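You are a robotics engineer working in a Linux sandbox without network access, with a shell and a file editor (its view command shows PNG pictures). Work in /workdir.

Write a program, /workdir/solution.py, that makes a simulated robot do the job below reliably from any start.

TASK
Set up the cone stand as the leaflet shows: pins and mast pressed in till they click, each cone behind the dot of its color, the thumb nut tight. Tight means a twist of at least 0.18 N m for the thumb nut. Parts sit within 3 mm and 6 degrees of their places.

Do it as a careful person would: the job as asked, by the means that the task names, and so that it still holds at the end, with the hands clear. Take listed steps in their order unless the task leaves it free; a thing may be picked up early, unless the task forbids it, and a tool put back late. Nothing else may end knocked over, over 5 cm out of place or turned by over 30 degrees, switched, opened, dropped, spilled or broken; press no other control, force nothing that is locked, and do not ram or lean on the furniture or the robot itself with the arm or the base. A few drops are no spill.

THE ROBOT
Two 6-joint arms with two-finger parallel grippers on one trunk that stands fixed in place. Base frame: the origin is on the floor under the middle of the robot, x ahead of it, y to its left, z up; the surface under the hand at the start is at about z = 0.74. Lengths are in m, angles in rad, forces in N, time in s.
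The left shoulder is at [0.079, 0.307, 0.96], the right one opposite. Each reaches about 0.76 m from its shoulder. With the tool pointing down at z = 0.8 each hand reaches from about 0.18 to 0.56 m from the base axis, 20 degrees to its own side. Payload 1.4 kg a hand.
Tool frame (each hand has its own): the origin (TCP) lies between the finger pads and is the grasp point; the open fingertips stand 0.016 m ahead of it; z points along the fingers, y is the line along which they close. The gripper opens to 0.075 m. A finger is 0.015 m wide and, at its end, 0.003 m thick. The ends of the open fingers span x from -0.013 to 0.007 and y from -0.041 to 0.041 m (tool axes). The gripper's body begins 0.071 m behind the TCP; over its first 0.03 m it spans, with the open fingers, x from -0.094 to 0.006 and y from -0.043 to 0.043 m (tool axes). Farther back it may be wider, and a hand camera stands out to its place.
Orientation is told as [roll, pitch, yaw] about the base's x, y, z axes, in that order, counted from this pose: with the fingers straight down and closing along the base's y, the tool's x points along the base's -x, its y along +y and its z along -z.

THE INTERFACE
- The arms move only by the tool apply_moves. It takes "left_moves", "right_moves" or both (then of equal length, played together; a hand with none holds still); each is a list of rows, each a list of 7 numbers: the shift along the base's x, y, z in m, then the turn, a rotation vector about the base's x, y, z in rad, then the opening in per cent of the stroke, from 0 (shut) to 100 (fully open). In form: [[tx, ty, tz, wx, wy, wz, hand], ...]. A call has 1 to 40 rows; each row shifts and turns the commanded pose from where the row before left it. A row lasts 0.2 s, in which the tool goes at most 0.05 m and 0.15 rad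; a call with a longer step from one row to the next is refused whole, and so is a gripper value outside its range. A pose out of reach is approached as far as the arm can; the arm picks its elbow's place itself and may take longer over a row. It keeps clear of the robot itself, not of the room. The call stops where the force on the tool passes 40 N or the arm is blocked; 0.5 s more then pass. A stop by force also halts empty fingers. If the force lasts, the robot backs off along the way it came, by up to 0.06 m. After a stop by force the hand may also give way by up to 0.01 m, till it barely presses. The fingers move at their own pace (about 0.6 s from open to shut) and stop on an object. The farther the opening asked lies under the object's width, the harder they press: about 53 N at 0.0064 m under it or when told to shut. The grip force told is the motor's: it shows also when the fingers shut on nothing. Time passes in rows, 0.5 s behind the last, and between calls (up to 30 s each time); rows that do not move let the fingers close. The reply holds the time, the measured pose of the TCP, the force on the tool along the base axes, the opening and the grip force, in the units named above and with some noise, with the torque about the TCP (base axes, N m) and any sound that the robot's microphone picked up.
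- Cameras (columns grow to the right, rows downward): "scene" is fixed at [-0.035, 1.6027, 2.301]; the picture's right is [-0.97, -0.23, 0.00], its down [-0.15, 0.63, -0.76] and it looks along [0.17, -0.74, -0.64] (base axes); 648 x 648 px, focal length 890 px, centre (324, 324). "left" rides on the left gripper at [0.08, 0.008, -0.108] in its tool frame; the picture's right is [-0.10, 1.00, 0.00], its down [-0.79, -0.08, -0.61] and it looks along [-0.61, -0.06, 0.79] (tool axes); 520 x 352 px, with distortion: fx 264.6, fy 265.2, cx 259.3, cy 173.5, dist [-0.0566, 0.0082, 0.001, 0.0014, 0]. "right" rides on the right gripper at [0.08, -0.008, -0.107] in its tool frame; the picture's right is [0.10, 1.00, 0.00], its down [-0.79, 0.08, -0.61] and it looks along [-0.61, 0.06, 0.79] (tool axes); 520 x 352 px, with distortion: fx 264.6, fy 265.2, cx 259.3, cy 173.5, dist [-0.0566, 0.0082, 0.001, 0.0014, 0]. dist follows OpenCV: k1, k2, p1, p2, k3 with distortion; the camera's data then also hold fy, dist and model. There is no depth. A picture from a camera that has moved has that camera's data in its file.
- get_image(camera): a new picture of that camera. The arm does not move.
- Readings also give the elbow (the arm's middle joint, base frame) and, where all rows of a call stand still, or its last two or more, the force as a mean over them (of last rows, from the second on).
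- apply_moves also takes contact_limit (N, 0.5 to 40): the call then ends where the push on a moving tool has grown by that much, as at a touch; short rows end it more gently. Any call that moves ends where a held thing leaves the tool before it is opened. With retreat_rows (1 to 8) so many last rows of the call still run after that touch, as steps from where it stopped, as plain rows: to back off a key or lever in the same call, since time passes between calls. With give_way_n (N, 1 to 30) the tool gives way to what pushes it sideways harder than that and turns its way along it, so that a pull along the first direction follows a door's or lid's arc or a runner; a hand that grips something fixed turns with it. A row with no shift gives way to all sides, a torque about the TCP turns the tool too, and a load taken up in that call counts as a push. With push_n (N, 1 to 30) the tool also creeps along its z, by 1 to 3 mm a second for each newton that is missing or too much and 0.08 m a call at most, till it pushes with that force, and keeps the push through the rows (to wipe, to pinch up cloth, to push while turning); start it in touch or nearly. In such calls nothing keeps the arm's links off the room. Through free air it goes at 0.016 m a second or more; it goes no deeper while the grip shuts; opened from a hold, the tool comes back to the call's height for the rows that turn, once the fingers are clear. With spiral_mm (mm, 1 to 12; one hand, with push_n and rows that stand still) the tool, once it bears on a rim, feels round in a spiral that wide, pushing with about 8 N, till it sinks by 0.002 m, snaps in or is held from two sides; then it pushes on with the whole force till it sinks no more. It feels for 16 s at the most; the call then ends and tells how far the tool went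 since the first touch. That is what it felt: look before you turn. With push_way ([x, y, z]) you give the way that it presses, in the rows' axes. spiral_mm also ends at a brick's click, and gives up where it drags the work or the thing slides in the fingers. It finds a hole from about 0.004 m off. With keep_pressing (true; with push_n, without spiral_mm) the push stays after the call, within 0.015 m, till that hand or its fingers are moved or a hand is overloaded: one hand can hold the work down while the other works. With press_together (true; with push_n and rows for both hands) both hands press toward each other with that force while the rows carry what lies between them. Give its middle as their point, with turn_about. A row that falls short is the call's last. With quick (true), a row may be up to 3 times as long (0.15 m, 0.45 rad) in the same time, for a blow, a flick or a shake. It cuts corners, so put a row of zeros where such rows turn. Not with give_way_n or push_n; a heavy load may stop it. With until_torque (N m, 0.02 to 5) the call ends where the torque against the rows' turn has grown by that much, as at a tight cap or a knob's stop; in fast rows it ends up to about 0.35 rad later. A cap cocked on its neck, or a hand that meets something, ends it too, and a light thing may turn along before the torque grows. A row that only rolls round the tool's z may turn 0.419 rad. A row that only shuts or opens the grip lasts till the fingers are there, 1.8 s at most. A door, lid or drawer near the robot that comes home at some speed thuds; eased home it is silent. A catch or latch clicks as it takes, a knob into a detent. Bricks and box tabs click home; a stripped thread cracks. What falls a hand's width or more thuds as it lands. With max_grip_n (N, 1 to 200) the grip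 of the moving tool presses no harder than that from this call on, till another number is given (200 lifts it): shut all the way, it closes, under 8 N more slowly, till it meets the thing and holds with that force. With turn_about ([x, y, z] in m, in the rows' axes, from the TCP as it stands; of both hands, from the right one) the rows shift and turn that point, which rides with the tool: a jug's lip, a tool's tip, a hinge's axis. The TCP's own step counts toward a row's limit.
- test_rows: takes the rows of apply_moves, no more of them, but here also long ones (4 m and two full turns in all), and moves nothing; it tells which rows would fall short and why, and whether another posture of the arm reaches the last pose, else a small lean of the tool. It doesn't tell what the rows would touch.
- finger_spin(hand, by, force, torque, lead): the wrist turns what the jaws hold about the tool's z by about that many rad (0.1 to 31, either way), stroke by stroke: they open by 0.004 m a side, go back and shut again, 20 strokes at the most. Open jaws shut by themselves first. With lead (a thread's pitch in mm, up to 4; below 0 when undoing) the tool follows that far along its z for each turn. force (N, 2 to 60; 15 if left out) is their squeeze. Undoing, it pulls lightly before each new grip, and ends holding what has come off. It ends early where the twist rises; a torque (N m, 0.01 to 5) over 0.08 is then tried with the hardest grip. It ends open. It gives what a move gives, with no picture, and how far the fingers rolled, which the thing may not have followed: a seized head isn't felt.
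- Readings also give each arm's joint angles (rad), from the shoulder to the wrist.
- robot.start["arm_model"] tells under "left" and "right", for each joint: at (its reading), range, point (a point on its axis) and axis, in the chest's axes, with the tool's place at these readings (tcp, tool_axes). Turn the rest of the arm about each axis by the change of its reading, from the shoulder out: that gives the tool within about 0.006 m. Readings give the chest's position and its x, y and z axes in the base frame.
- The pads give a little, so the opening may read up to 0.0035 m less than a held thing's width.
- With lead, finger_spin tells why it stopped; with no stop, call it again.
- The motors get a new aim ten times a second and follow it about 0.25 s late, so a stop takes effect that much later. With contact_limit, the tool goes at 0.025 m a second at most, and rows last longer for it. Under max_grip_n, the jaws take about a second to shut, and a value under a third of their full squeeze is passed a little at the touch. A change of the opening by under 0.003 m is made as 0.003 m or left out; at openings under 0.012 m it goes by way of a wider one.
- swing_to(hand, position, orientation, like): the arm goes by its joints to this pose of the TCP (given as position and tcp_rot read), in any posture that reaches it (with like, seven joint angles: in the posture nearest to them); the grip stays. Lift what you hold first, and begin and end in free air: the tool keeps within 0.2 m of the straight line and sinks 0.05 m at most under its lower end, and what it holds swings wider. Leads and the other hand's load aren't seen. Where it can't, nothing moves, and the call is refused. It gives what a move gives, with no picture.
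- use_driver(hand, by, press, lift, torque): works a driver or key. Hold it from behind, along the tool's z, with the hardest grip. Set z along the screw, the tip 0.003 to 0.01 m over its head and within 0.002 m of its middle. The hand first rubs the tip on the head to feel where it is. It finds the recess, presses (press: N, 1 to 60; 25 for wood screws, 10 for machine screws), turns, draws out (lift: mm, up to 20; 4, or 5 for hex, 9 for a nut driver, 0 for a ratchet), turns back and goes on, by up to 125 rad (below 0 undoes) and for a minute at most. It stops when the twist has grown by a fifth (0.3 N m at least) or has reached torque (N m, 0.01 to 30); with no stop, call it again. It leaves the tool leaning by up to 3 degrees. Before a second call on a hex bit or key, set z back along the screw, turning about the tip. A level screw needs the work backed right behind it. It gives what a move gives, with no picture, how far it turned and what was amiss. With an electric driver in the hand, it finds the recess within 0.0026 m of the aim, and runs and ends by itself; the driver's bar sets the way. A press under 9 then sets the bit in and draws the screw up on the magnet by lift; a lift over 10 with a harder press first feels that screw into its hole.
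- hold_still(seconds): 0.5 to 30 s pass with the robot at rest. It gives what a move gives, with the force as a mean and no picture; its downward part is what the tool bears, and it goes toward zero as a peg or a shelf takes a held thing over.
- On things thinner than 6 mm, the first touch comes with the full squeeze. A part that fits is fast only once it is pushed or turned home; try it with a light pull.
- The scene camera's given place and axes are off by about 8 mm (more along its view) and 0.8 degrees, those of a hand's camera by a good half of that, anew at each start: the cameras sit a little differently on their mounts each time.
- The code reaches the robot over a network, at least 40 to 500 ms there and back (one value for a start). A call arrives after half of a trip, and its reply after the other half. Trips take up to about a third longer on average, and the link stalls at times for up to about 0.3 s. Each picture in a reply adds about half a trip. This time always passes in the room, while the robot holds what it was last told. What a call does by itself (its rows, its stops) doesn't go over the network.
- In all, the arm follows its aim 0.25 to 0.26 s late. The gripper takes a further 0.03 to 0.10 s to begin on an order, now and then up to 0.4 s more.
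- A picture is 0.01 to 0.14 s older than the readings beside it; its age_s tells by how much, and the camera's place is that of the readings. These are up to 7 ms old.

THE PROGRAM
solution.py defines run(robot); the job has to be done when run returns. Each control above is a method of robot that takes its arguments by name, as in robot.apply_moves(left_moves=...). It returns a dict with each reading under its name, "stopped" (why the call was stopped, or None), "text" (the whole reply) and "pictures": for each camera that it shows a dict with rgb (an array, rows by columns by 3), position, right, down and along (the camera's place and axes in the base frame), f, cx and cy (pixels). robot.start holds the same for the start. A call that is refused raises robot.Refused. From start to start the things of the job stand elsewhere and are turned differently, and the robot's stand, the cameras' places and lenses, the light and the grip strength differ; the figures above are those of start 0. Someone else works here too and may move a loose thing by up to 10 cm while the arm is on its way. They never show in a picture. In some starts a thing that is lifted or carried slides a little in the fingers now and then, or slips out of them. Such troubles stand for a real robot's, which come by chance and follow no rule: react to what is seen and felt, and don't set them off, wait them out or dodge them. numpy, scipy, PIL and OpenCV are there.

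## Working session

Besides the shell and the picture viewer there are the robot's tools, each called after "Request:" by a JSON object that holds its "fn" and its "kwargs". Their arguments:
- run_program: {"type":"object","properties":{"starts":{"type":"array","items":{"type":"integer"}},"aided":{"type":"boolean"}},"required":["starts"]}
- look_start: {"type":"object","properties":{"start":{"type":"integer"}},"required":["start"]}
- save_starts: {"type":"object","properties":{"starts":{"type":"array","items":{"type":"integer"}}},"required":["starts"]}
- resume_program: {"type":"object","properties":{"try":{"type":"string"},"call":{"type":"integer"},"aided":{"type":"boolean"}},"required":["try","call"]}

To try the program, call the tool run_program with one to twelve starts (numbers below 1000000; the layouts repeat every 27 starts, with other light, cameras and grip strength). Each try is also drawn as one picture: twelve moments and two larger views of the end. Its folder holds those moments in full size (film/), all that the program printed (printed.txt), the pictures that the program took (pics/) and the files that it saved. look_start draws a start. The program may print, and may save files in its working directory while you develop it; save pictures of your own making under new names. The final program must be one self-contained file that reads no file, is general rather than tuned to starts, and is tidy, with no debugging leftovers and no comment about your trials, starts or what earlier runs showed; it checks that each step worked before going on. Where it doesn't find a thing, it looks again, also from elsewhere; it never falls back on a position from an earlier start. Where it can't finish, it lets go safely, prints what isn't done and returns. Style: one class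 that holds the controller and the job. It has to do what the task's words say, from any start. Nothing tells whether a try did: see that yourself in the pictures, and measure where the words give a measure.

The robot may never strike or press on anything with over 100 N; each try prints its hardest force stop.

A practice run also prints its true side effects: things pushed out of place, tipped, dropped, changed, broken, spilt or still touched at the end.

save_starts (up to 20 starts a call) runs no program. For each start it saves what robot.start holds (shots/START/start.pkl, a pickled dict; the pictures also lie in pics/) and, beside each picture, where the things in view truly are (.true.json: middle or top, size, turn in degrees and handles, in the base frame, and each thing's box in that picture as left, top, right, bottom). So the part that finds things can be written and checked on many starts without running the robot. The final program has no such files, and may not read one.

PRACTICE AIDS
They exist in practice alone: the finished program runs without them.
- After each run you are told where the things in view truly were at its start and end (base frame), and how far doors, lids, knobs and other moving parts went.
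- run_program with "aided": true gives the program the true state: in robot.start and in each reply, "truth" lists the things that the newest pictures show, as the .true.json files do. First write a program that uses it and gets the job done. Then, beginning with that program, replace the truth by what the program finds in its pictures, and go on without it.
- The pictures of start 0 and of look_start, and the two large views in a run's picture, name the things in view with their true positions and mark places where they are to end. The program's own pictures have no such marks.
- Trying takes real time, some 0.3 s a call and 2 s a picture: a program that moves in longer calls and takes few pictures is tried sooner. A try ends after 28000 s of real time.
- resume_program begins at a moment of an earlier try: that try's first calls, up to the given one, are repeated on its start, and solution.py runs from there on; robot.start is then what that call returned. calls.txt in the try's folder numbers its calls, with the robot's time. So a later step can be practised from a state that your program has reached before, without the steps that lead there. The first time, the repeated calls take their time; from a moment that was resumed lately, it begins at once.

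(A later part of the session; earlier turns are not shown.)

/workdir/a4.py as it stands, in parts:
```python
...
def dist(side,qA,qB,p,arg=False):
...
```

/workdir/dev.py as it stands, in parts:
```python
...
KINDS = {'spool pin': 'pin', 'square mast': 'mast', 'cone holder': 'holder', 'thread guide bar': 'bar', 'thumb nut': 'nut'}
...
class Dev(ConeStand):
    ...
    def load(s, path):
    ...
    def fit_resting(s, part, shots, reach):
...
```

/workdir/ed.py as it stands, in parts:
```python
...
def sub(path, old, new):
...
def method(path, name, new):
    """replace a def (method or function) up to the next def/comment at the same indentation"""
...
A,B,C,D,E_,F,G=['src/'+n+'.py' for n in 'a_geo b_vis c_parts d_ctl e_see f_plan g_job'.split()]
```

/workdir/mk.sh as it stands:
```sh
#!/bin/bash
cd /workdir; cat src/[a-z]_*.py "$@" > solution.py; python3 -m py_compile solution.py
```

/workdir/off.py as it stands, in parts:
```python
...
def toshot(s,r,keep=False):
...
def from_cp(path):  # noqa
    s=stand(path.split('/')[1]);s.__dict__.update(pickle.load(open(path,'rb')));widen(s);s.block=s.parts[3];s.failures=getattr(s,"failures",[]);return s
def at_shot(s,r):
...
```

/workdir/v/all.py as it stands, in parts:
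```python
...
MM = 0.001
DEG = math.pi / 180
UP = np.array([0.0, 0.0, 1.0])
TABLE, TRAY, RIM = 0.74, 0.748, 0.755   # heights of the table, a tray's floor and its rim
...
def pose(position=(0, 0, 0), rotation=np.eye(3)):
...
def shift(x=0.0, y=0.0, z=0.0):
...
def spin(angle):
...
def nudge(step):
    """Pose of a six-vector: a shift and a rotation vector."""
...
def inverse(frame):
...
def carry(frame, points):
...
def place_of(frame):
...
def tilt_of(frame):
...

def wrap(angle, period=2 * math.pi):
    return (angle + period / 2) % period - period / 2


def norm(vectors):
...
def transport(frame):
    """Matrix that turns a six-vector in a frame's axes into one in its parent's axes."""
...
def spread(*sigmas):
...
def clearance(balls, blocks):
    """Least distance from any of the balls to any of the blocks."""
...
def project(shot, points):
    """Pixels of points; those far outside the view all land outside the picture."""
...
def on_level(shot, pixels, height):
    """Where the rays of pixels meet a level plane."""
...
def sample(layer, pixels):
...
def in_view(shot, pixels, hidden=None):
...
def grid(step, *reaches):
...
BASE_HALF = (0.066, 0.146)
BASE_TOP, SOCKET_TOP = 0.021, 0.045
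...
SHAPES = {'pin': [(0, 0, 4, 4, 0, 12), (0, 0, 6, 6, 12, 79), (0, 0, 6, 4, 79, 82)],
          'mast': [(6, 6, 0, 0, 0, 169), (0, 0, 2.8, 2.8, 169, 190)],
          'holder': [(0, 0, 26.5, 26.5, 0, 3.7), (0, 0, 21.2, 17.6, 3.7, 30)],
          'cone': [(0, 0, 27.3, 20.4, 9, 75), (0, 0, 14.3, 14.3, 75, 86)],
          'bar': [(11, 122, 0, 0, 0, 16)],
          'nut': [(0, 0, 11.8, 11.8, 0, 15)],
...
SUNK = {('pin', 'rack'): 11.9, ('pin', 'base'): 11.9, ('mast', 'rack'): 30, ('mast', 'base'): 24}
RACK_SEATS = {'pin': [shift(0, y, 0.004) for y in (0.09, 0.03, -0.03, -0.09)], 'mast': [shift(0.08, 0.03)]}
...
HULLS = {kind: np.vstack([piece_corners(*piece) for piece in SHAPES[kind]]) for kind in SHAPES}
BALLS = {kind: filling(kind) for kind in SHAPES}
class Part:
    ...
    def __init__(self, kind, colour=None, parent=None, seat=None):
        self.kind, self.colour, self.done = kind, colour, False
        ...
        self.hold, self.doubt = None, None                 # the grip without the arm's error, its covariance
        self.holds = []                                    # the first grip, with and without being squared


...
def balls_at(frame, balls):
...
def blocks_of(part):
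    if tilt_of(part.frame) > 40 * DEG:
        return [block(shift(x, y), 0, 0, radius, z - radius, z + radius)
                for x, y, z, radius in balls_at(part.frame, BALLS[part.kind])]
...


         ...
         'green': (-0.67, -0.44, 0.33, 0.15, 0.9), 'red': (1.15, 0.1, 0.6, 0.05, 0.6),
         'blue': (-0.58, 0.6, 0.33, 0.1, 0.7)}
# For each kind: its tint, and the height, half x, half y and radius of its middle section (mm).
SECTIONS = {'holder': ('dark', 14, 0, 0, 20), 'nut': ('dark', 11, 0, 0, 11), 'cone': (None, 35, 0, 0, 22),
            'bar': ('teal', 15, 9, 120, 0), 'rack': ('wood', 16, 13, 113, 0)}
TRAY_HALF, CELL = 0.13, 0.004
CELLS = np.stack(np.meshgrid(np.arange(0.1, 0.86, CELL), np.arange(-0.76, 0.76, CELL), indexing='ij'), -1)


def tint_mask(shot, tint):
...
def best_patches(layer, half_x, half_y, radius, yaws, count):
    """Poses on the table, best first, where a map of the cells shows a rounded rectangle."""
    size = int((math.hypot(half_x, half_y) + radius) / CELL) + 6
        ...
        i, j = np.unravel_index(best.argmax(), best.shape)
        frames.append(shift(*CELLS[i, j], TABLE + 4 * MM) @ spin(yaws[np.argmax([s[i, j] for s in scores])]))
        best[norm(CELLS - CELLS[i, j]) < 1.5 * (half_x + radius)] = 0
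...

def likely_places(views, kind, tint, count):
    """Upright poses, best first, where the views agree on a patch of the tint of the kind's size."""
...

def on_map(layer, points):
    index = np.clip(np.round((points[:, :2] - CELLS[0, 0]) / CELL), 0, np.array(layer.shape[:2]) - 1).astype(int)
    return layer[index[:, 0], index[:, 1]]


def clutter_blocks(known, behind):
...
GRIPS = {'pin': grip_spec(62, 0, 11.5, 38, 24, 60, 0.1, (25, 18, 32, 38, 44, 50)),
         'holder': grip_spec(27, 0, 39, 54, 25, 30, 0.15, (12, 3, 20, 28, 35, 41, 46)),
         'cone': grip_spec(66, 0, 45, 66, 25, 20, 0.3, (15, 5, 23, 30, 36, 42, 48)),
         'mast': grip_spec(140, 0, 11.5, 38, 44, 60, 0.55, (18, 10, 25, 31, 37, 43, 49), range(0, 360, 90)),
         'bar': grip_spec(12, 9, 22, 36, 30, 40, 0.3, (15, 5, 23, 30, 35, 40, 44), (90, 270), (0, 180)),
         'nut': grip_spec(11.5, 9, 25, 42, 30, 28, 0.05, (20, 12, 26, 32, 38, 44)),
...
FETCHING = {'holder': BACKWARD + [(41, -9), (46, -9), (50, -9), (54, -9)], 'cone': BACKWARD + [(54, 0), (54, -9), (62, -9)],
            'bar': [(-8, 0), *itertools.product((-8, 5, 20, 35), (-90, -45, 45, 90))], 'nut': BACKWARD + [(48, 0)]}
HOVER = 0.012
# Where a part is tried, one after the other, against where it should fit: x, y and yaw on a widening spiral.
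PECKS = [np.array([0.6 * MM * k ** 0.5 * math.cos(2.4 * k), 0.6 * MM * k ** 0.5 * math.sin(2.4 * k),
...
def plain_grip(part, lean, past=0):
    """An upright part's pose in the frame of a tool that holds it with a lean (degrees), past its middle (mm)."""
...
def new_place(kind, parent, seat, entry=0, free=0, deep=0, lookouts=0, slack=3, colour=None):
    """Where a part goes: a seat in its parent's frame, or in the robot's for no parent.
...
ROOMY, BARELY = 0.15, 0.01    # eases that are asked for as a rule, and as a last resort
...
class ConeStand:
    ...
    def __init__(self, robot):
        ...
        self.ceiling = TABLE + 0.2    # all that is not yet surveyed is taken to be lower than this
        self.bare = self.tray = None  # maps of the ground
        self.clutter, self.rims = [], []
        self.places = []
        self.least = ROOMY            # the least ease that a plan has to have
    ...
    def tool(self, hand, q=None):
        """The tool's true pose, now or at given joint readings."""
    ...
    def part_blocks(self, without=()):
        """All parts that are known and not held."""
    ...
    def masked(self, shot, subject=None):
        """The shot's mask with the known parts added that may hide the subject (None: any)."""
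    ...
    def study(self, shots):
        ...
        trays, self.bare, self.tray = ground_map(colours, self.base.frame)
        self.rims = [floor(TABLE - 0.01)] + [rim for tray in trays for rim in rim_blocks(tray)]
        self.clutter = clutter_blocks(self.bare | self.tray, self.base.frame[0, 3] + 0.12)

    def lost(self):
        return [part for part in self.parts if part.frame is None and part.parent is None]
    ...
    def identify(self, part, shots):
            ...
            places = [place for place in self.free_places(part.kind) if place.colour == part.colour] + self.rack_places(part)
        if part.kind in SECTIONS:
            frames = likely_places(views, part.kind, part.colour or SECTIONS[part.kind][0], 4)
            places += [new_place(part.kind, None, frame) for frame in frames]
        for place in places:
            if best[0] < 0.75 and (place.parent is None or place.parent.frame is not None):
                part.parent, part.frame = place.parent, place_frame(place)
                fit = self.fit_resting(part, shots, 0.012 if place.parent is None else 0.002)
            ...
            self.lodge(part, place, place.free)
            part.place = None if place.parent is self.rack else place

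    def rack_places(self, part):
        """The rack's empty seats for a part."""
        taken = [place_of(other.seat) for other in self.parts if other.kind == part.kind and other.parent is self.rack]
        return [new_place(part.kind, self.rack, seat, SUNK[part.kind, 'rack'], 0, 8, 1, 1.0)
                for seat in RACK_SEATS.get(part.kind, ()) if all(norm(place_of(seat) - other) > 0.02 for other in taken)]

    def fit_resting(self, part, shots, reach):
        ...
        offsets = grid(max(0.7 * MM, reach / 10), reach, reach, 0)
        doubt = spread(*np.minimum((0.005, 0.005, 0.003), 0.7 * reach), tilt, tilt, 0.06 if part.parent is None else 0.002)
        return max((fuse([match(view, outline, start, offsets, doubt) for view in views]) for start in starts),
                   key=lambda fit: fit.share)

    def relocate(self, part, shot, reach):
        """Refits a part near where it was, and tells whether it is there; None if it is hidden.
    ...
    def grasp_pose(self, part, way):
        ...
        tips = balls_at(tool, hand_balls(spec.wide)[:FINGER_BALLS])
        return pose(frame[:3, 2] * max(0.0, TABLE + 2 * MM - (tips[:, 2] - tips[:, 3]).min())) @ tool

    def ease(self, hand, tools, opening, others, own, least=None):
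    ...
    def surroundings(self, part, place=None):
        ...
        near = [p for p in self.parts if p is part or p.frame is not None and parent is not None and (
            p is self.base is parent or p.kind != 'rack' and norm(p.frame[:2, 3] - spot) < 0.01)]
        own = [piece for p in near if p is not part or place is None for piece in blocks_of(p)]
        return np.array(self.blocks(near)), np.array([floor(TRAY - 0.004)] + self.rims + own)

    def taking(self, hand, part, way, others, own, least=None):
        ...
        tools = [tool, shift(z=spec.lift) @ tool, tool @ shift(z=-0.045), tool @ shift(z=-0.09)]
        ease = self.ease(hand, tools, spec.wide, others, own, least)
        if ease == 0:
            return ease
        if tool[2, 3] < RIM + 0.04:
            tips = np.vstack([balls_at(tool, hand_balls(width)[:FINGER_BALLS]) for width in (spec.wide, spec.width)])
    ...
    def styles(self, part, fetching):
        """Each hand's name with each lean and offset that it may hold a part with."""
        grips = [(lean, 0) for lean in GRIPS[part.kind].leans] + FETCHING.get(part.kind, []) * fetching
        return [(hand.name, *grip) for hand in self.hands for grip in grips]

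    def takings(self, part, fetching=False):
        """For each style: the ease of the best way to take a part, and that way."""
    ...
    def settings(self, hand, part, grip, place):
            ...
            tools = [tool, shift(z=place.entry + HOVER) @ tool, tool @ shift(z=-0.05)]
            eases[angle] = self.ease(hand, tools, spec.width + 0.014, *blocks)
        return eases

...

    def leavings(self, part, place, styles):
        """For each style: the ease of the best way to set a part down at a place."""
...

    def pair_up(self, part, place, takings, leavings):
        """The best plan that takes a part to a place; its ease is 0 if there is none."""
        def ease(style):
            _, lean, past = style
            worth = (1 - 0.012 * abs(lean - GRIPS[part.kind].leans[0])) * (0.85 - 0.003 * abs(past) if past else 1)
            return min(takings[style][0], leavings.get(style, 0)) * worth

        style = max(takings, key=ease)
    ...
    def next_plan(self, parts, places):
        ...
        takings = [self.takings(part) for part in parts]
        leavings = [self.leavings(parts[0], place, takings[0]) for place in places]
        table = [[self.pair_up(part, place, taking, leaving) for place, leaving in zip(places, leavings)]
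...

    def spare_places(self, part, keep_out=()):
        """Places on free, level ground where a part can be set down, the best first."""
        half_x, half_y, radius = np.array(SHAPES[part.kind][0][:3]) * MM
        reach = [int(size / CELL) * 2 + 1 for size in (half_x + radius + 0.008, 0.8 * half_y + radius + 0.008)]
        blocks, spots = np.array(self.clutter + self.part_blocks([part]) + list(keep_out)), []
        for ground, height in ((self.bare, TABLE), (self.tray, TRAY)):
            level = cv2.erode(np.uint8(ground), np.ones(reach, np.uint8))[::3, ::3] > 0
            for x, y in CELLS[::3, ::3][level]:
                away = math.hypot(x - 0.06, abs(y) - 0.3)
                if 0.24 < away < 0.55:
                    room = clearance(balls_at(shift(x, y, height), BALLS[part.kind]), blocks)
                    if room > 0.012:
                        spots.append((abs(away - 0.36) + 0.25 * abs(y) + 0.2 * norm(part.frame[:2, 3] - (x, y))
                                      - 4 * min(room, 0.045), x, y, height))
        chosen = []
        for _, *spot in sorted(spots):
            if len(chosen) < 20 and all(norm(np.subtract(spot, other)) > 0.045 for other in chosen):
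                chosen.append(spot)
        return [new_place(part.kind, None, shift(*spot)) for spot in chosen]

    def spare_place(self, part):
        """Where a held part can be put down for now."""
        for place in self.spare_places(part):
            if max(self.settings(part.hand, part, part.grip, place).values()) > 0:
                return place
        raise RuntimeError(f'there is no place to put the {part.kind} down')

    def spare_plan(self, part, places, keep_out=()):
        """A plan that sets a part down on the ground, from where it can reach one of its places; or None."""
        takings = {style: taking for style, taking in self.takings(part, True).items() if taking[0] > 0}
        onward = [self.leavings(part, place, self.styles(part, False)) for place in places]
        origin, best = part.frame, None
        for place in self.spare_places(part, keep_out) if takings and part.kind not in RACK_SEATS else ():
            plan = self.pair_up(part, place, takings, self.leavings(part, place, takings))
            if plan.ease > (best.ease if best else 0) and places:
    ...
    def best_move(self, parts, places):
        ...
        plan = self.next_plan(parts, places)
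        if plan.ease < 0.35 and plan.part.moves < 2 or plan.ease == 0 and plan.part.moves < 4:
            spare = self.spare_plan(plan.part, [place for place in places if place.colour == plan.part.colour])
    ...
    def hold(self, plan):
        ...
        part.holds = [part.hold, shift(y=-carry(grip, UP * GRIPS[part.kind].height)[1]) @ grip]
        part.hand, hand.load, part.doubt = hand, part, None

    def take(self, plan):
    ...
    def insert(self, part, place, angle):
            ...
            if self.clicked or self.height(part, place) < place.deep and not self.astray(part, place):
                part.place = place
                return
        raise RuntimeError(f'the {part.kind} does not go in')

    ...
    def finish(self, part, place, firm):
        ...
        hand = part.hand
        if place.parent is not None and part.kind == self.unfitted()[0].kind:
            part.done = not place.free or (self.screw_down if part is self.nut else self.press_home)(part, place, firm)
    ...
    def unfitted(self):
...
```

View /workdir/v/a.png

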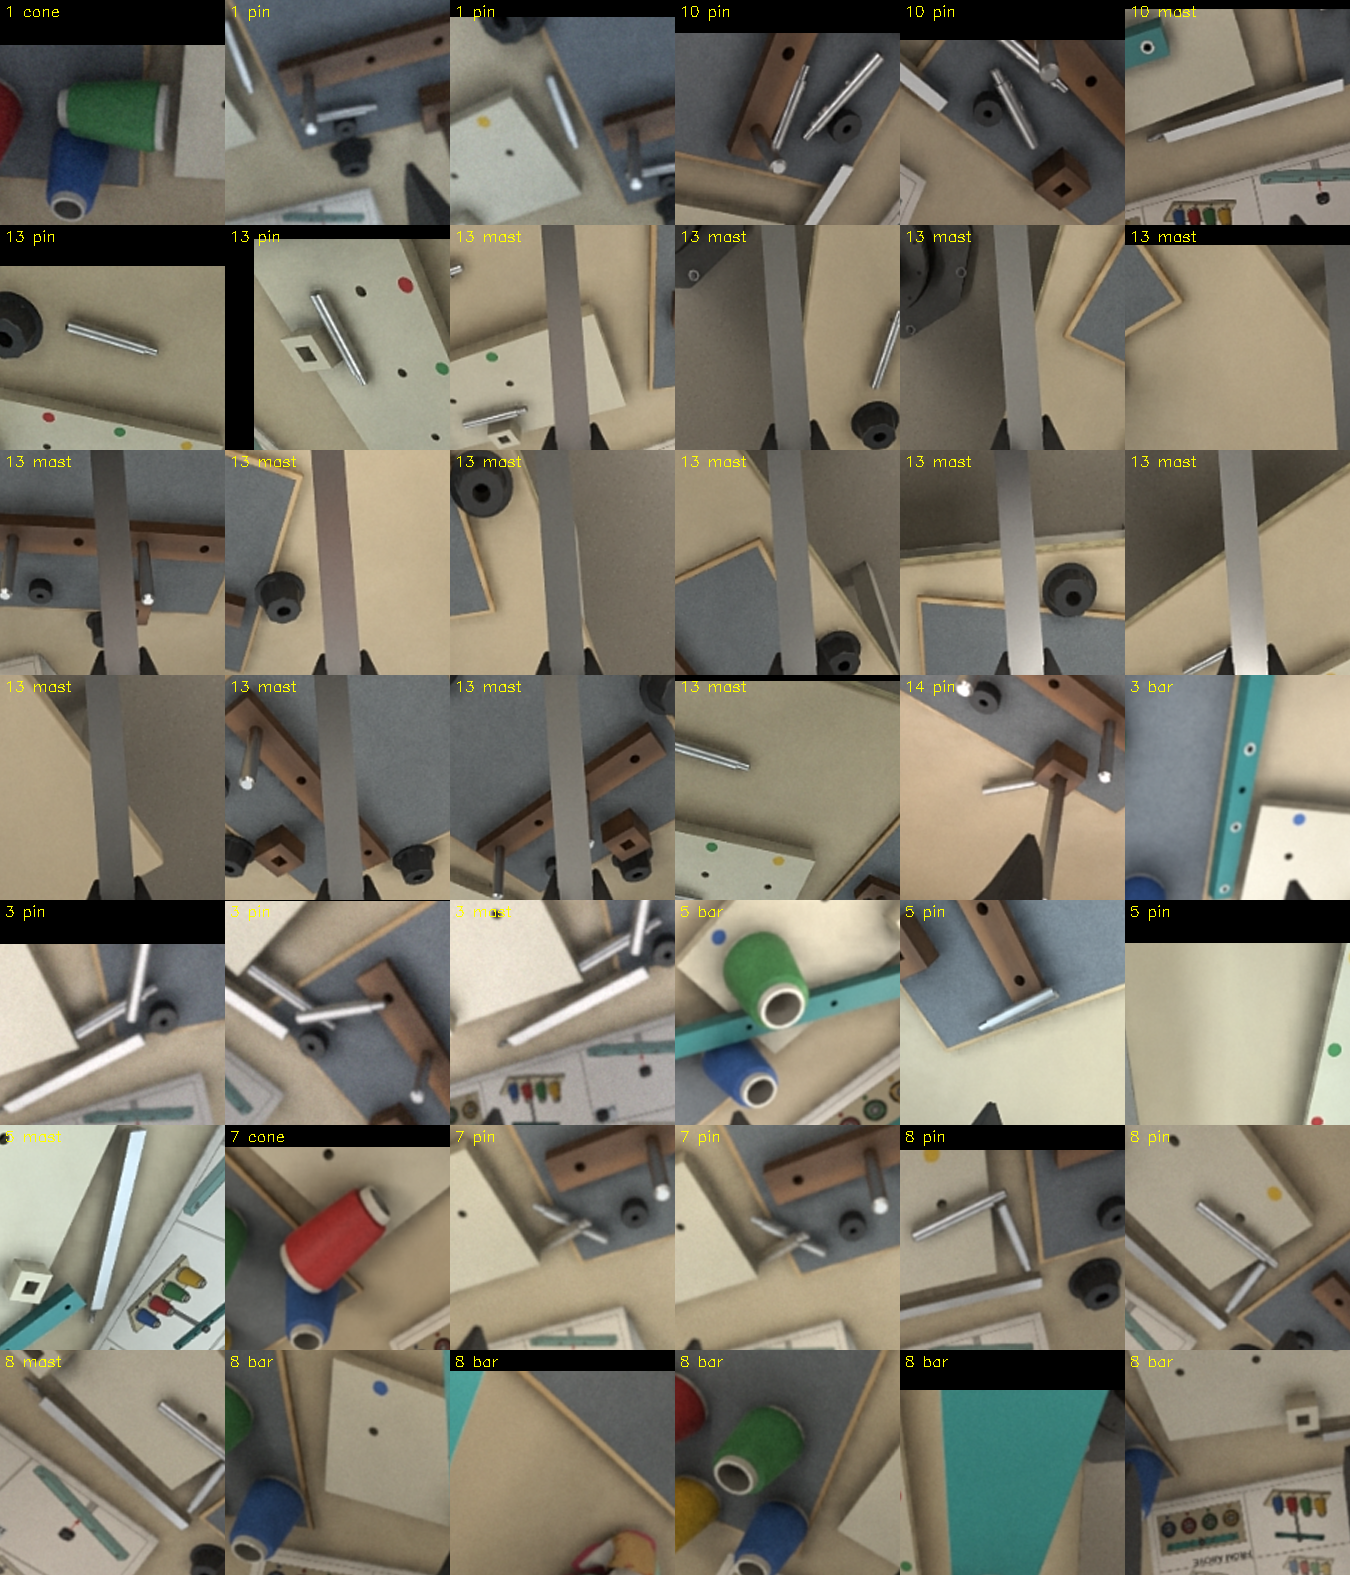

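```bash
cd /workdir; cat > t50.py <<'EOF'
from off import *
def fallen(run):
    L=load(run)['shots'];s=from_cp(f'runs/{run}/cp_02_seen.pkl');R=[r for r in L if r['tag'].endswith('search')]
    T={}
    for r in R:
        for t in r['truth']: T[t['name'],tuple(np.round(t['centre'][:2],2))]=t
    b=[t for t in T.values() if 'stand base' in t['name']][0]
    G=s.base.frame@inverse(shift(*b['centre'][:2],TABLE)@spin((b['yaw']+90)*DEG))
    for h in s.hands: h.load=None
    for p in s.parts:
        if p.hand: p.hand=None;p.frame=None
    return s,R,[dict(t,at=carry(G,t['centre'])) for t in T.values() if .7<t['centre'][2]<.9]
if __name__=='__main__':
  np.set_printoptions(precision=2)
  for run in sorted(glob.glob('runs/033_*')):
    s,R,T=fallen(run[5:]);shots=[toshot(s,r,True) for r in R]
    for t in T:
        if t['tilt']>60 and t['size'][0]<.02:
            v=[]
            for sh in shots:
                px=project(sh,t['at'][None]+grid(.002,.002,.002,0))
                if in_view(sh,px,s.masked(sh)).all() and norm(place_of(sh.camera)-t['at'])<.5:
                    r,g,b=((sample(sh.smooth,px)+1)/sh.hand.cream).mean(0);v.append((np.log(r/g),np.log(b/g),g))
            if v: print(run[9:],t['name'],len(v),*np.percentile(v,(20,50,80),axis=0).T)
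EOF
python3 t50.py
```

```text
start1 spool pin 11 [-0.04 -0.03 -0.03] [0.07 0.09 0.1 ] [0.66 0.86 1.01]
start10 spool pin 6 [-0.04 -0.04 -0.04] [0.13 0.13 0.13] [0.47 0.62 1.04]
start10 square mast 7 [-0.05 -0.03 -0.  ] [0.06 0.09 0.12] [0.59 0.88 1.2 ]
start13 spool pin 8 [-0.02 -0.01 -0.01] [0.06 0.07 0.1 ] [0.68 0.78 0.88]
start13 spool pin 8 [-0.03 -0.02 -0.01] [0.07 0.08 0.09] [0.76 0.81 0.89]
start14 spool pin 1 [-0.03 -0.03 -0.03] [0.1 0.1 0.1] [0.98 0.98 0.98]
start3 spool pin 9 [-0.03 -0.03 -0.03] [0.1  0.1  0.11] [0.67 0.7  0.77]
start3 spool pin 11 [-0.03 -0.03 -0.02] [0.08 0.09 0.09] [0.72 0.89 1.01]
start3 square mast 10 [-0.02 -0.02 -0.02] [0.07 0.08 0.09] [0.82 0.97 1.04]
start5 square mast 9 [-0.03 -0.01 -0.01] [0.06 0.08 0.09] [0.65 0.75 0.87]
start7 spool pin 10 [-0.02 -0.01  0.01] [0.02 0.05 0.07] [0.63 0.66 0.74]
start7 spool pin 10 [-0.04 -0.03 -0.01] [0.06 0.09 0.11] [0.47 0.51 0.6 ]
start8 spool pin 10 [-0.05 -0.05 -0.05] [0.12 0.12 0.13] [0.9  0.97 1.02]
start8 spool pin 10 [-0.03 -0.03 -0.02] [0.09 0.1  0.1 ] [0.78 0.85 0.93]
start8 square mast 5 [-0.04 -0.03 -0.  ] [0.04 0.09 0.11] [0.65 0.81 0.91]
```

```bash
cd /workdir; grep -n "on_map\|likely_places\|leavings\|spare_places\|self.tray\|BASE_HALF =\|BASE_TOP" src/*.py | cut -c1-170; cat > e20.py <<'EOF'
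from ed import *
# ---- geometry
sub(A,'''def wrap(angle''','''def lies(frame):
    """Whether a pose is that of a thing on its side."""
    return tilt_of(frame) > 50 * DEG


def wrap(angle''')
sub(C,"    if tilt_of(part.frame) > 40 * DEG:\n","    if lies(part.frame):\n")
sub(C,"""        self.holds = []                                    # the first grip, with and without being squared
""","""        self.holds, self.origin = [], None                 # the first grip, squared and not; the tool's pose then
""")
sub(C,"""         'blue': (-0.58, 0.6, 0.33, 0.1, 0.7)}""","""         'blue': (-0.58, 0.6, 0.33, 0.1, 0.7), 'steel': (-0.03, 0.095, 0.055, 0.42, 3.0)}""")
sub(C,"""TRAY_HALF, CELL = 0.13, 0.004
CELLS = np.stack(np.meshgrid(np.arange(0.1, 0.86, CELL), np.arange(-0.76, 0.76, CELL), indexing='ij'), -1)
""","""# The same for the kinds that can fall over, as they lie along y; and how far up them that middle is, and their tilt.
FALLEN_SECTIONS = {'cone': (None, 24, 20, 30, 3), 'pin': ('steel', 6, 4, 38, 0), 'mast': ('steel', 6, 4, 82, 0)}
FALLEN = {kind: shift(z=FALLEN_SECTIONS[kind][1] * MM) @ nudge((0, 0, 0, -tilt * DEG, 0, 0)) @ shift(z=-middle * MM)
          for kind, middle, tilt in (('cone', 42, 95.5), ('pin', 44, 90), ('mast', 85, 90))}
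TRAY_HALF, CELL = 0.13, 0.004
CELLS = np.stack(np.meshgrid(np.arange(0.1, 0.86, CELL), np.arange(-0.76, 0.76, CELL), indexing='ij'), -1)
""")
sub(C,"frames.append(shift(*CELLS[i, j], TABLE + 4 * MM) @","frames.append(shift(*CELLS[i, j]) @")
sub(C,'"""Poses on the table, best first, where a map','"""Level poses, best first, where a map')
method(C,'likely_places','''
def likely_places(views, ground, tint, section):
    """Poses on a map of the ground's heights, best first, where the views agree on a patch of a tint and size."""
    height, half_x, half_y, radius = np.array(section) * MM
    points, votes, sights = np.dstack([CELLS, ground + height]), 0, 0
    for shot, hidden in views:
        pixels = project(shot, points)
        weight = in_view(shot, pixels, hidden) / norm(points - place_of(shot.camera)) ** 2
        votes, sights = votes + weight * sample(tint_mask(shot, tint), pixels), sights + weight
    frames = best_patches(votes / (sights + 0.3), half_x, half_y, radius, np.arange(-90, 90, 4 if half_y else 180) * DEG, 4)
    return [shift(z=on_map(ground, place_of(frame))) @ frame for frame in frames]
''')
method(C,'on_map','''
def on_map(layer, points):
    index = np.clip(np.round((points[..., :2] - CELLS[0, 0]) / CELL), 0, np.array(layer.shape[:2]) - 1).astype(int)
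    return layer[index[..., 0], index[..., 1]]
''')
sub(C,"HOVER = 0.012\n","""# Leans against a fallen part's own axis: those that it can be stood up with, and those good only for fetching it.
RIGHTING, LEVEL = (56, 50, 62, 68, -44, -50, -56), (75, 90, 105, 120, 135, -65, -80, -95, -110, -125)
HOVER = 0.012
""")
# ---- seeing
sub(D,"""        self.bare = self.tray = None  # maps of the ground
""","""        self.bare = self.tray = None  # maps of the ground
        self.levels = np.full(CELLS.shape[:2], (TABLE + TRAY) / 2)
""")
sub(E_,"""        self.rims = [floor""","""        self.levels = np.where(self.tray, TRAY, TABLE)
        self.rims = [floor""")
sub(E_,"""    def lost(self):""",'''    def ground(self, points):
        """The height of what is under some points: the base, a tray or the table."""
        local = (points[..., :2] - self.base.frame[:2, 3]) @ self.base.frame[:2, :2]
        return np.where((abs(local) < BASE_HALF).all(-1), TABLE + BASE_TOP, on_map(self.levels, points))

    def lost(self):''')
sub(E_,"""        if part.kind in SECTIONS:
            frames = likely_places(views, part.kind, part.colour or SECTIONS[part.kind][0], 4)
            places += [new_place(part.kind, None, frame) for frame in frames]
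        for place in places:
            if best[0] < 0.75 and (place.parent is None or place.parent.frame is not None):
""","""        for place in places + [new_place(part.kind, None, frame) for frame in self.likely_frames(part, views)]:
            sure = best[0] > 0.75 and not lies(best[2])
            if not sure and (place.parent is None or place.parent.frame is not None):
""")
sub(E_,"""    def rack_places(self""",'''    def likely_frames(self, part, views):
        """Where the views suggest that a part stands or, once the job has begun, has fallen over."""
        searches = [(SECTIONS[part.kind], [np.eye(4)])] if part.kind in SECTIONS else []
        if part.kind in FALLEN and self.places:
            searches.append((FALLEN_SECTIONS[part.kind], [spin(way) @ FALLEN[part.kind] for way in (0, math.pi)]))
        return [frame @ posture for (tint, *section), postures in searches
                for frame in likely_places(views, self.ground(CELLS), part.colour or tint, section) for posture in postures]

    def rack_places(self''')
sub(E_,"""        doubt = spread(*np.minimum((0.005, 0.005, 0.003), 0.7 * reach), tilt, tilt, 0.06 if part.parent is None else 0.002)
""","""        doubt = spread(*np.minimum((0.005, 0.005, 0.003), 0.7 * reach), tilt, tilt, 0.06 if part.parent is None else 0.002)
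        if lies(part.frame):    # one end may rest on something, which only several shots can tell
            lever = transport(inverse(part.frame) @ pose(place_of(part.frame @ middle)))
            doubt = lever @ (doubt + spread(0, 0, 0.005, 0.1, 0.1, 0) * (len(views) > 1)) @ lever.T
""")
# ---- planning
sub(F,"""        return pose(frame[:3, 2] * max(0.0, TABLE + 2 * MM - (tips[:, 2] - tips[:, 3]).min())) @ tool
""","""        up, low = frame[:3, 2], TABLE + 2 * MM
        if lies(frame):
            up, low = UP, min(self.ground(place_of(frame)), frame[2, 3] - FALLEN_SECTIONS[part.kind][1] * MM)
        return pose(up * max(0.0, low - (tips[:, 2] - tips[:, 3]).min())) @ tool
""")
sub(F,"""            p is self.base is parent or p.kind != 'rack' and norm(p.frame[:2, 3] - spot) < 0.01)]
""","""            p is self.base is parent or p.kind != 'rack' and norm(p.frame[:2, 3] - spot) < 0.01)]
        if place is None and parent is None and self.ground(carry(part.frame, UP * GRIPS[part.kind].height)) > RIM:
            near.append(self.base)
""")
sub(F,"""        ease = self.ease(hand, tools, spec.wide, others, own, least)
        if ease == 0:
            return ease
""","""        raised = (tool[2, 3] - carry(part.frame, UP * spec.height)[2]) * lies(part.frame)
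        ease = 0.0 if raised > 0.011 else self.ease(hand, tools, spec.wide, others, own, least) * (1 - 10 * raised)
        if ease == 0:
            return ease
""")
sub(F,"""        grips = [(lean, 0) for lean in GRIPS[part.kind].leans] + FETCHING.get(part.kind, []) * fetching
""","""        grips = [(lean, 0) for lean in GRIPS[part.kind].leans] + FETCHING.get(part.kind, []) * fetching
        if lies(part.frame):
            grips = [(lean, 0) for lean in RIGHTING + LEVEL * fetching]
""")
sub(F,"""            eases[angle] = self.ease(hand, tools, spec.width + 0.014, *blocks)
""","""            askew = lies(place.seat) and abs(tool[2, 1]) > 0.15
            eases[angle] = 0.0 if askew else self.ease(hand, tools, spec.width + 0.014, *blocks)
""")
method(F,'leavings','''
    def leaving(self, part, place):
        """A function that tells, for a style, the ease of the best way to set a part down at a place."""
        return functools.lru_cache(None)(lambda name, *grip: max(
            self.settings(self.hands[name == 'right'], part, plain_grip(part, *grip), place).values()))
''')
sub(F,"def pair_up(self, part, place, takings, leavings):","def pair_up(self, part, place, takings, leaving):")
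sub(F,"""            worth = (1 - 0.012 * abs(lean - GRIPS[part.kind].leans[0])) * (0.85 - 0.003 * abs(past) if past else 1)
            return min(takings[style][0], leavings.get(style, 0)) * worth
""","""            worth = max(0.4, 1 - 0.012 * abs(lean - GRIPS[part.kind].leans[0])) * (0.85 - 0.003 * abs(past) if past else 1)
            return takings[style][0] and min(takings[style][0], leaving(*style)) * worth
""")
sub(F,"leavings = [self.leavings(parts[0], place, takings[0]) for place in places]","leavings = [self.leaving(parts[0], place) for place in places]")
method(F,'spare_places','''
    def spare_places(self, part, keep_out=()):
        """Places on the ground where a part can be set down: standing or, if it has fallen over, lying."""
        seats = [] if part.kind in RACK_SEATS else self.free_seats(part, np.eye(4), keep_out)[:20]
        for yaw in (0, 90, 180, 270) if lies(part.frame) else ():
            seats += self.free_seats(part, spin(yaw * DEG) @ FALLEN[part.kind], keep_out)[:5]
        return [new_place(part.kind, None, seat) for seat in seats]

    def free_seats(self, part, posture, keep_out):
        """Poses on free, level ground for a part in a posture, the best first."""
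        half = abs(carry(posture, HULLS[part.kind]))[:, :2].max(0)
        reach = np.int32(np.minimum(half + 0.008, 0.75 * half + 0.015) / CELL) * 2 + 1
        blocks, spots = np.array(self.clutter + self.part_blocks([part]) + list(keep_out)), []
        for ground, height in ((self.bare, TABLE), (self.tray, TRAY)):
            level = cv2.erode(np.uint8(ground), np.ones(reach, np.uint8))[::3, ::3] > 0
            for x, y in CELLS[::3, ::3][level]:
                away = math.hypot(x - 0.06, abs(y) - 0.3)
                if 0.24 < away < 0.55:
                    room = clearance(balls_at(shift(x, y, height) @ posture, BALLS[part.kind]), blocks)
                    if room > 0.012:
                        spots.append((abs(away - 0.36) + 0.25 * abs(y) + 0.2 * norm(part.frame[:2, 3] - (x, y))
                                      - 4 * min(room, 0.045), x, y, height))
        chosen = []
        for _, *spot in sorted(spots):
            if all(math.dist(spot, other) > 0.045 for other in chosen):
                chosen.append(spot)
        return [shift(*spot) @ posture for spot in chosen]
''')
method(F,'spare_place','''
    def spare_place(self, part):
        """Where a held part can be put down for now; as a last resort, just where it was taken."""
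        places = self.rack_places(part) + self.spare_places(part) + [new_place(part.kind, None, part.origin @ part.grip)]
        for self.least, place in itertools.product((ROOMY, BARELY), places):
            if max(self.settings(part.hand, part, part.grip, place).values()) > 0:
                return place
        raise RuntimeError(f'there is no place to put the {part.kind} down')
''')
sub(F,"onward = [self.leavings(part, place, self.styles(part, False)) for place in places]","onward = [self.leaving(part, place) for place in places]")
sub(F,"if takings and part.kind not in RACK_SEATS else ():","if takings else ():")
sub(F,"self.leavings(part, place, takings))","self.leaving(part, place))")
sub(F,"plan.ease == 0 and plan.part.moves < 4","plan.ease == 0 and plan.part.moves < 6")
sub(E_,"""        return [new_place(part.kind, self.rack, seat, SUNK[part.kind, 'rack'], 0, 8, 1, 1.0)
                for seat in RACK_SEATS.get(part.kind, ()) if all(norm(place_of(seat) - other) > 0.02 for other in taken)]""",
"""        return [new_place(part.kind, self.rack, seat, SUNK[part.kind, 'rack'], 0, 8, 1, 1.0)
                for seat in RACK_SEATS.get(part.kind, ())
                if self.rack.frame is not None and all(norm(place_of(seat) - other) > 0.02 for other in taken)]""")
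sub(E_,"""            if not sure and (place.parent is None or place.parent.frame is not None):
""","""            if not sure and (place.parent is None or place.parent.frame is not None):
""")
# ---- job
sub(G,"        part.hand, hand.load, part.doubt = hand, part, None\n","        part.hand, hand.load, part.doubt, part.origin = hand, part, None, self.tool(hand)\n")
sub(G,"""                part.place = place
                return
""","""                part.place = None if place.parent is self.rack else place
                return
""")
sub(G,"        if place.parent is not None and part.kind == self.unfitted()[0].kind:","        if part.place is not None and part.kind == self.unfitted()[0].kind:")
EOF
python3 e20.py; ./mk.sh dev.py; sed -i 's/s.failures=getattr(s,"failures",\[\]);return s/s.failures=getattr(s,"failures",[]);s.levels=np.where(s.tray,TRAY,TABLE);return s/' off.py
cat > t51.py <<'EOF'
from t50 import *
np.set_printoptions(precision=0)
for run in sorted(glob.glob('runs/'+sys.argv[1])):
    s,R,T=fallen(run[5:]);shots=[toshot(s,r,True) for r in R]
    for p in s.lost():
        if p.kind=='rack' or p.kind=='mast' and not p.moves: continue
        near=np.array(p.last);order=sorted(shots,key=lambda sh:norm((on_level(sh,np.array([[260,110.]]),TABLE)[0]-near)[:2]));t0=time.time()
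        for k in range(2,17,2):
            s.identify(p,order[max(0,k-6):k])
            if p.frame is not None: break
        c=[t for t in T if (t['name'].startswith(p.colour) if p.colour else KINDS.get(t['name'])==p.kind)]
        if p.frame is None: print(run[9:],p.kind,'NOT FOUND',[(t['at']*1000,t['tilt']) for t in c if t['tilt']>30 or p.kind!='pin']);continue
        mid=carry(p.frame,UP*SHAPES[p.kind][-1][-1]*MM/2)
        if not c: print(run[9:],p.kind,'FALSE',mid*1000);continue
        t=min(c,key=lambda t:norm(t['at']-mid));ax=p.frame[:3,2];fit=s.fit_resting(p,order[max(0,k-6):k],.004)
        print(run[9:],p.kind,'k',k,'err',(mid-t['at'])*1000,f"tilt {tilt_of(p.frame)/DEG:.0f}/{t['tilt']} dir {math.atan2(ax[1],ax[0])/DEG:.0f} share {fit.share:.2f} {time.time()-t0:.0f}s",'seat' if p.parent else '')
EOF
python3 t51.py '033_*'
```

```text
src/b_vis.py:226:BASE_HALF = (0.066, 0.146)
src/b_vis.py:227:BASE_TOP, SOCKET_TOP = 0.021, 0.045
src/b_vis.py:229:HOLES = np.array([(-0.016, y, BASE_TOP) for y in SLOTS])
src/b_vis.py:230:DOTS = np.array([(-0.056, y, BASE_TOP) for y in SLOTS])
src/b_vis.py:232:PLAIN = np.array([(x, y, BASE_TOP) for x in (-0.036, 0.005) for y in np.linspace(-0.13, 0.13, 9)])
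src/b_vis.py:237:BASE_RIM = frame_lines(UP * BASE_TOP, *BASE_HALF, (30, 14))
src/b_vis.py:247:    side = BASE_TOP * out / np.hypot(out, way[:, 2]) / norm(way)
src/b_vis.py:264:            place = on_level(shot, middles[index], TABLE + BASE_TOP)[0]
src/c_parts.py:179:def likely_places(views, kind, tint, count):
src/c_parts.py:234:    light, warmth = np.moveaxis(colours - np.median(on_map(colours, around), 0), 2, 0)
src/c_parts.py:255:def on_map(layer, points):
src/d_ctl.py:40:        self.socket = Part('socket', parent=self.base, seat=pose(SOCKET * (1, 1, 0) + UP * BASE_TOP))
src/d_ctl.py:48:        self.bare = self.tray = None  # maps of the ground
src/d_ctl.py:477:            hand, carry(self.base.frame, (-0.01, 0, BASE_TOP)), distances, (-5, 8, 20, 32), range(-60, 61, 20))]
src/e_see.py:28:        trays, self.bare, self.tray = ground_map(colours, self.base.frame)
src/e_see.py:30:        self.clutter = clutter_blocks(self.bare | self.tray, self.base.frame[0, 3] + 0.12)
src/e_see.py:64:            frames = likely_places(views, part.kind, part.colour or SECTIONS[part.kind][0], 4)
src/f_plan.py:101:    def leavings(self, part, place, styles):
src/f_plan.py:130:    def pair_up(self, part, place, takings, leavings):
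src/f_plan.py:135:            return min(takings[style][0], leavings.get(style, 0)) * worth
src/f_plan.py:143:        leavings = [self.leavings(parts[0], place, takings[0]) for place in places]
src/f_plan.py:144:        table = [[self.pair_up(part, place, taking, leaving) for place, leaving in zip(places, leavings)]
src/f_plan.py:153:    def spare_places(self, part, keep_out=()):
src/f_plan.py:158:        for ground, height in ((self.bare, TABLE), (self.tray, TRAY)):
src/f_plan.py:175:        for place in self.spare_places(part):
src/f_plan.py:183:        onward = [self.leavings(part, place, self.styles(part, False)) for place in places]
src/f_plan.py:185:        for place in self.spare_places(part, keep_out) if takings and part.kind not in RACK_SEATS else ():
src/f_plan.py:186:            plan = self.pair_up(part, place, takings, self.leavings(part, place, takings))
src/g_job.py:337:        trays = cv2.dilate(np.uint8(self.tray), np.ones((7, 7), np.uint8))
src/g_job.py:344:                if not on_map(trays, swept).any() and on_map(self.bare, front).mean() > 0.8:
start1 pin k 2 err [160. -35. -10.] tilt 97/90 dir -79 share 0.85 1s 
start1 pin k 2 err [210. -41.  -4.] tilt 97/90 dir -102 share 0.78 1s 
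start1 cone k 2 err [ 3. -1. -2.] tilt 101/95 dir 65 share 0.61 1s 
start1 cone k 2 err [0. 0. 1.] tilt 0/0 dir 37 share 0.86 0s 
start10 pin k 2 err [  81. -110.   -8.] tilt 90/90 dir -92 share 0.85 1s 
start10 pin k 2 err [ 187. -330.  -47.] tilt 90/0 dir -95 share 0.80 1s 
start10 mast k 2 err [ 221. -241.   -5.] tilt 90/93 dir -91 share 0.71 1s 
start10 cone k 2 err [-4.  0.  0.] tilt 0/0 dir 73 share 0.97 0s 
start10 cone k 2 err [-4. -2. -0.] tilt 1/0 dir 29 share 0.90 0s 
start10 bar k 2 err [-0. -1.  0.] tilt 0/0 dir 39 share 0.98 1s 
start13 pin k 8 err [-5.  6.  1.] tilt 93/90 dir -94 share 0.71 4s 
start13 pin k 8 err [-6.  2. -2.] tilt 87/90 dir -95 share 0.87 3s 
start13 mast FALSE [655. 695. 746.]
start13 cone k 2 err [-3. -1.  1.] tilt 0/0 dir 77 share 0.89 0s 
start13 cone k 2 err [-2. -1.  0.] tilt 1/0 dir 55 share 0.88 0s 
start14 pin k 2 err [-14. -10. -39.] tilt 87/0 dir -91 share 0.80 1s 
start14 cone k 2 err [-4. -3.  1.] tilt 1/0 dir 23 share 0.78 0s 
start14 cone k 2 err [-2. -2.  1.] tilt 0/0 dir 18 share 0.93 0s 
start3 pin k 2 err [ 47. -23.  -7.] tilt 90/90 dir 100 share 0.84 1s 
start3 pin k 2 err [  62. -107.   -8.] tilt 90/90 dir -80 share 0.82 1s 
start3 mast k 2 err [ 51. -32.  -4.] tilt 91/93 dir -88 share 0.74 1s 
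start3 cone k 2 err [ 2.  1. -5.] tilt 2/13 dir 90 share 0.55 1s 
start3 cone k 2 err [-1.  1.  2.] tilt 1/0 dir 30 share 0.89 0s 
start3 cone k 2 err [-1.  1.  1.] tilt 1/0 dir 26 share 0.92 0s 
start5 pin k 2 err [ 134. -127.  -48.] tilt 90/0 dir -75 share 1.00 1s 
start5 pin k 2 err [ 160. -221.  -49.] tilt 86/0 dir -78 share 0.96 1s 
start5 mast k 2 err [  52. -151.    1.] tilt 90/90 dir 90 share 0.87 1s 
start5 cone k 2 err [-2. -0.  2.] tilt 1/0 dir 16 share 0.84 0s 
start5 cone k 2 err [-52.  68.  19.] tilt 0/13 dir 0 share 0.85 1s seat
start5 bar k 2 err [-0. -0.  0.] tilt 1/180 dir 67 share 0.74 2s 
start7 pin k 2 err [-8.  2.  3.] tilt 90/90 dir 39 share 0.63 1s 
start7 pin k 2 err [381.  64. -47.] tilt 90/0 dir -166 share 0.80 1s 
start7 cone k 2 err [-1. -0.  2.] tilt 0/0 dir 60 share 0.88 1s 
start7 cone k 4 err [ 2. -7. -2.] tilt 88/95 dir 95 share 0.83 2s 
start7 bar k 2 err [ 3. -1. -1.] tilt 14/0 dir 171 share 0.96 1s 
start8 pin k 2 err [ 55. -90.  -1.] tilt 90/90 dir -94 share 0.91 1s 
start8 pin k 2 err [-9. -5. -0.] tilt 90/90 dir -82 share 0.65 1s 
start8 mast k 2 err [ 167. -206.   -0.] tilt 87/90 dir -8 share 0.61 1s 
start8 cone k 4 err [ 3.  1. -8.] tilt 0/0 dir -46 share 0.58 1s 
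start8 cone k 4 err [-6. -3.  2.] tilt 1/0 dir 62 share 0.68 1s 
start8 bar NOT FOUND []
```

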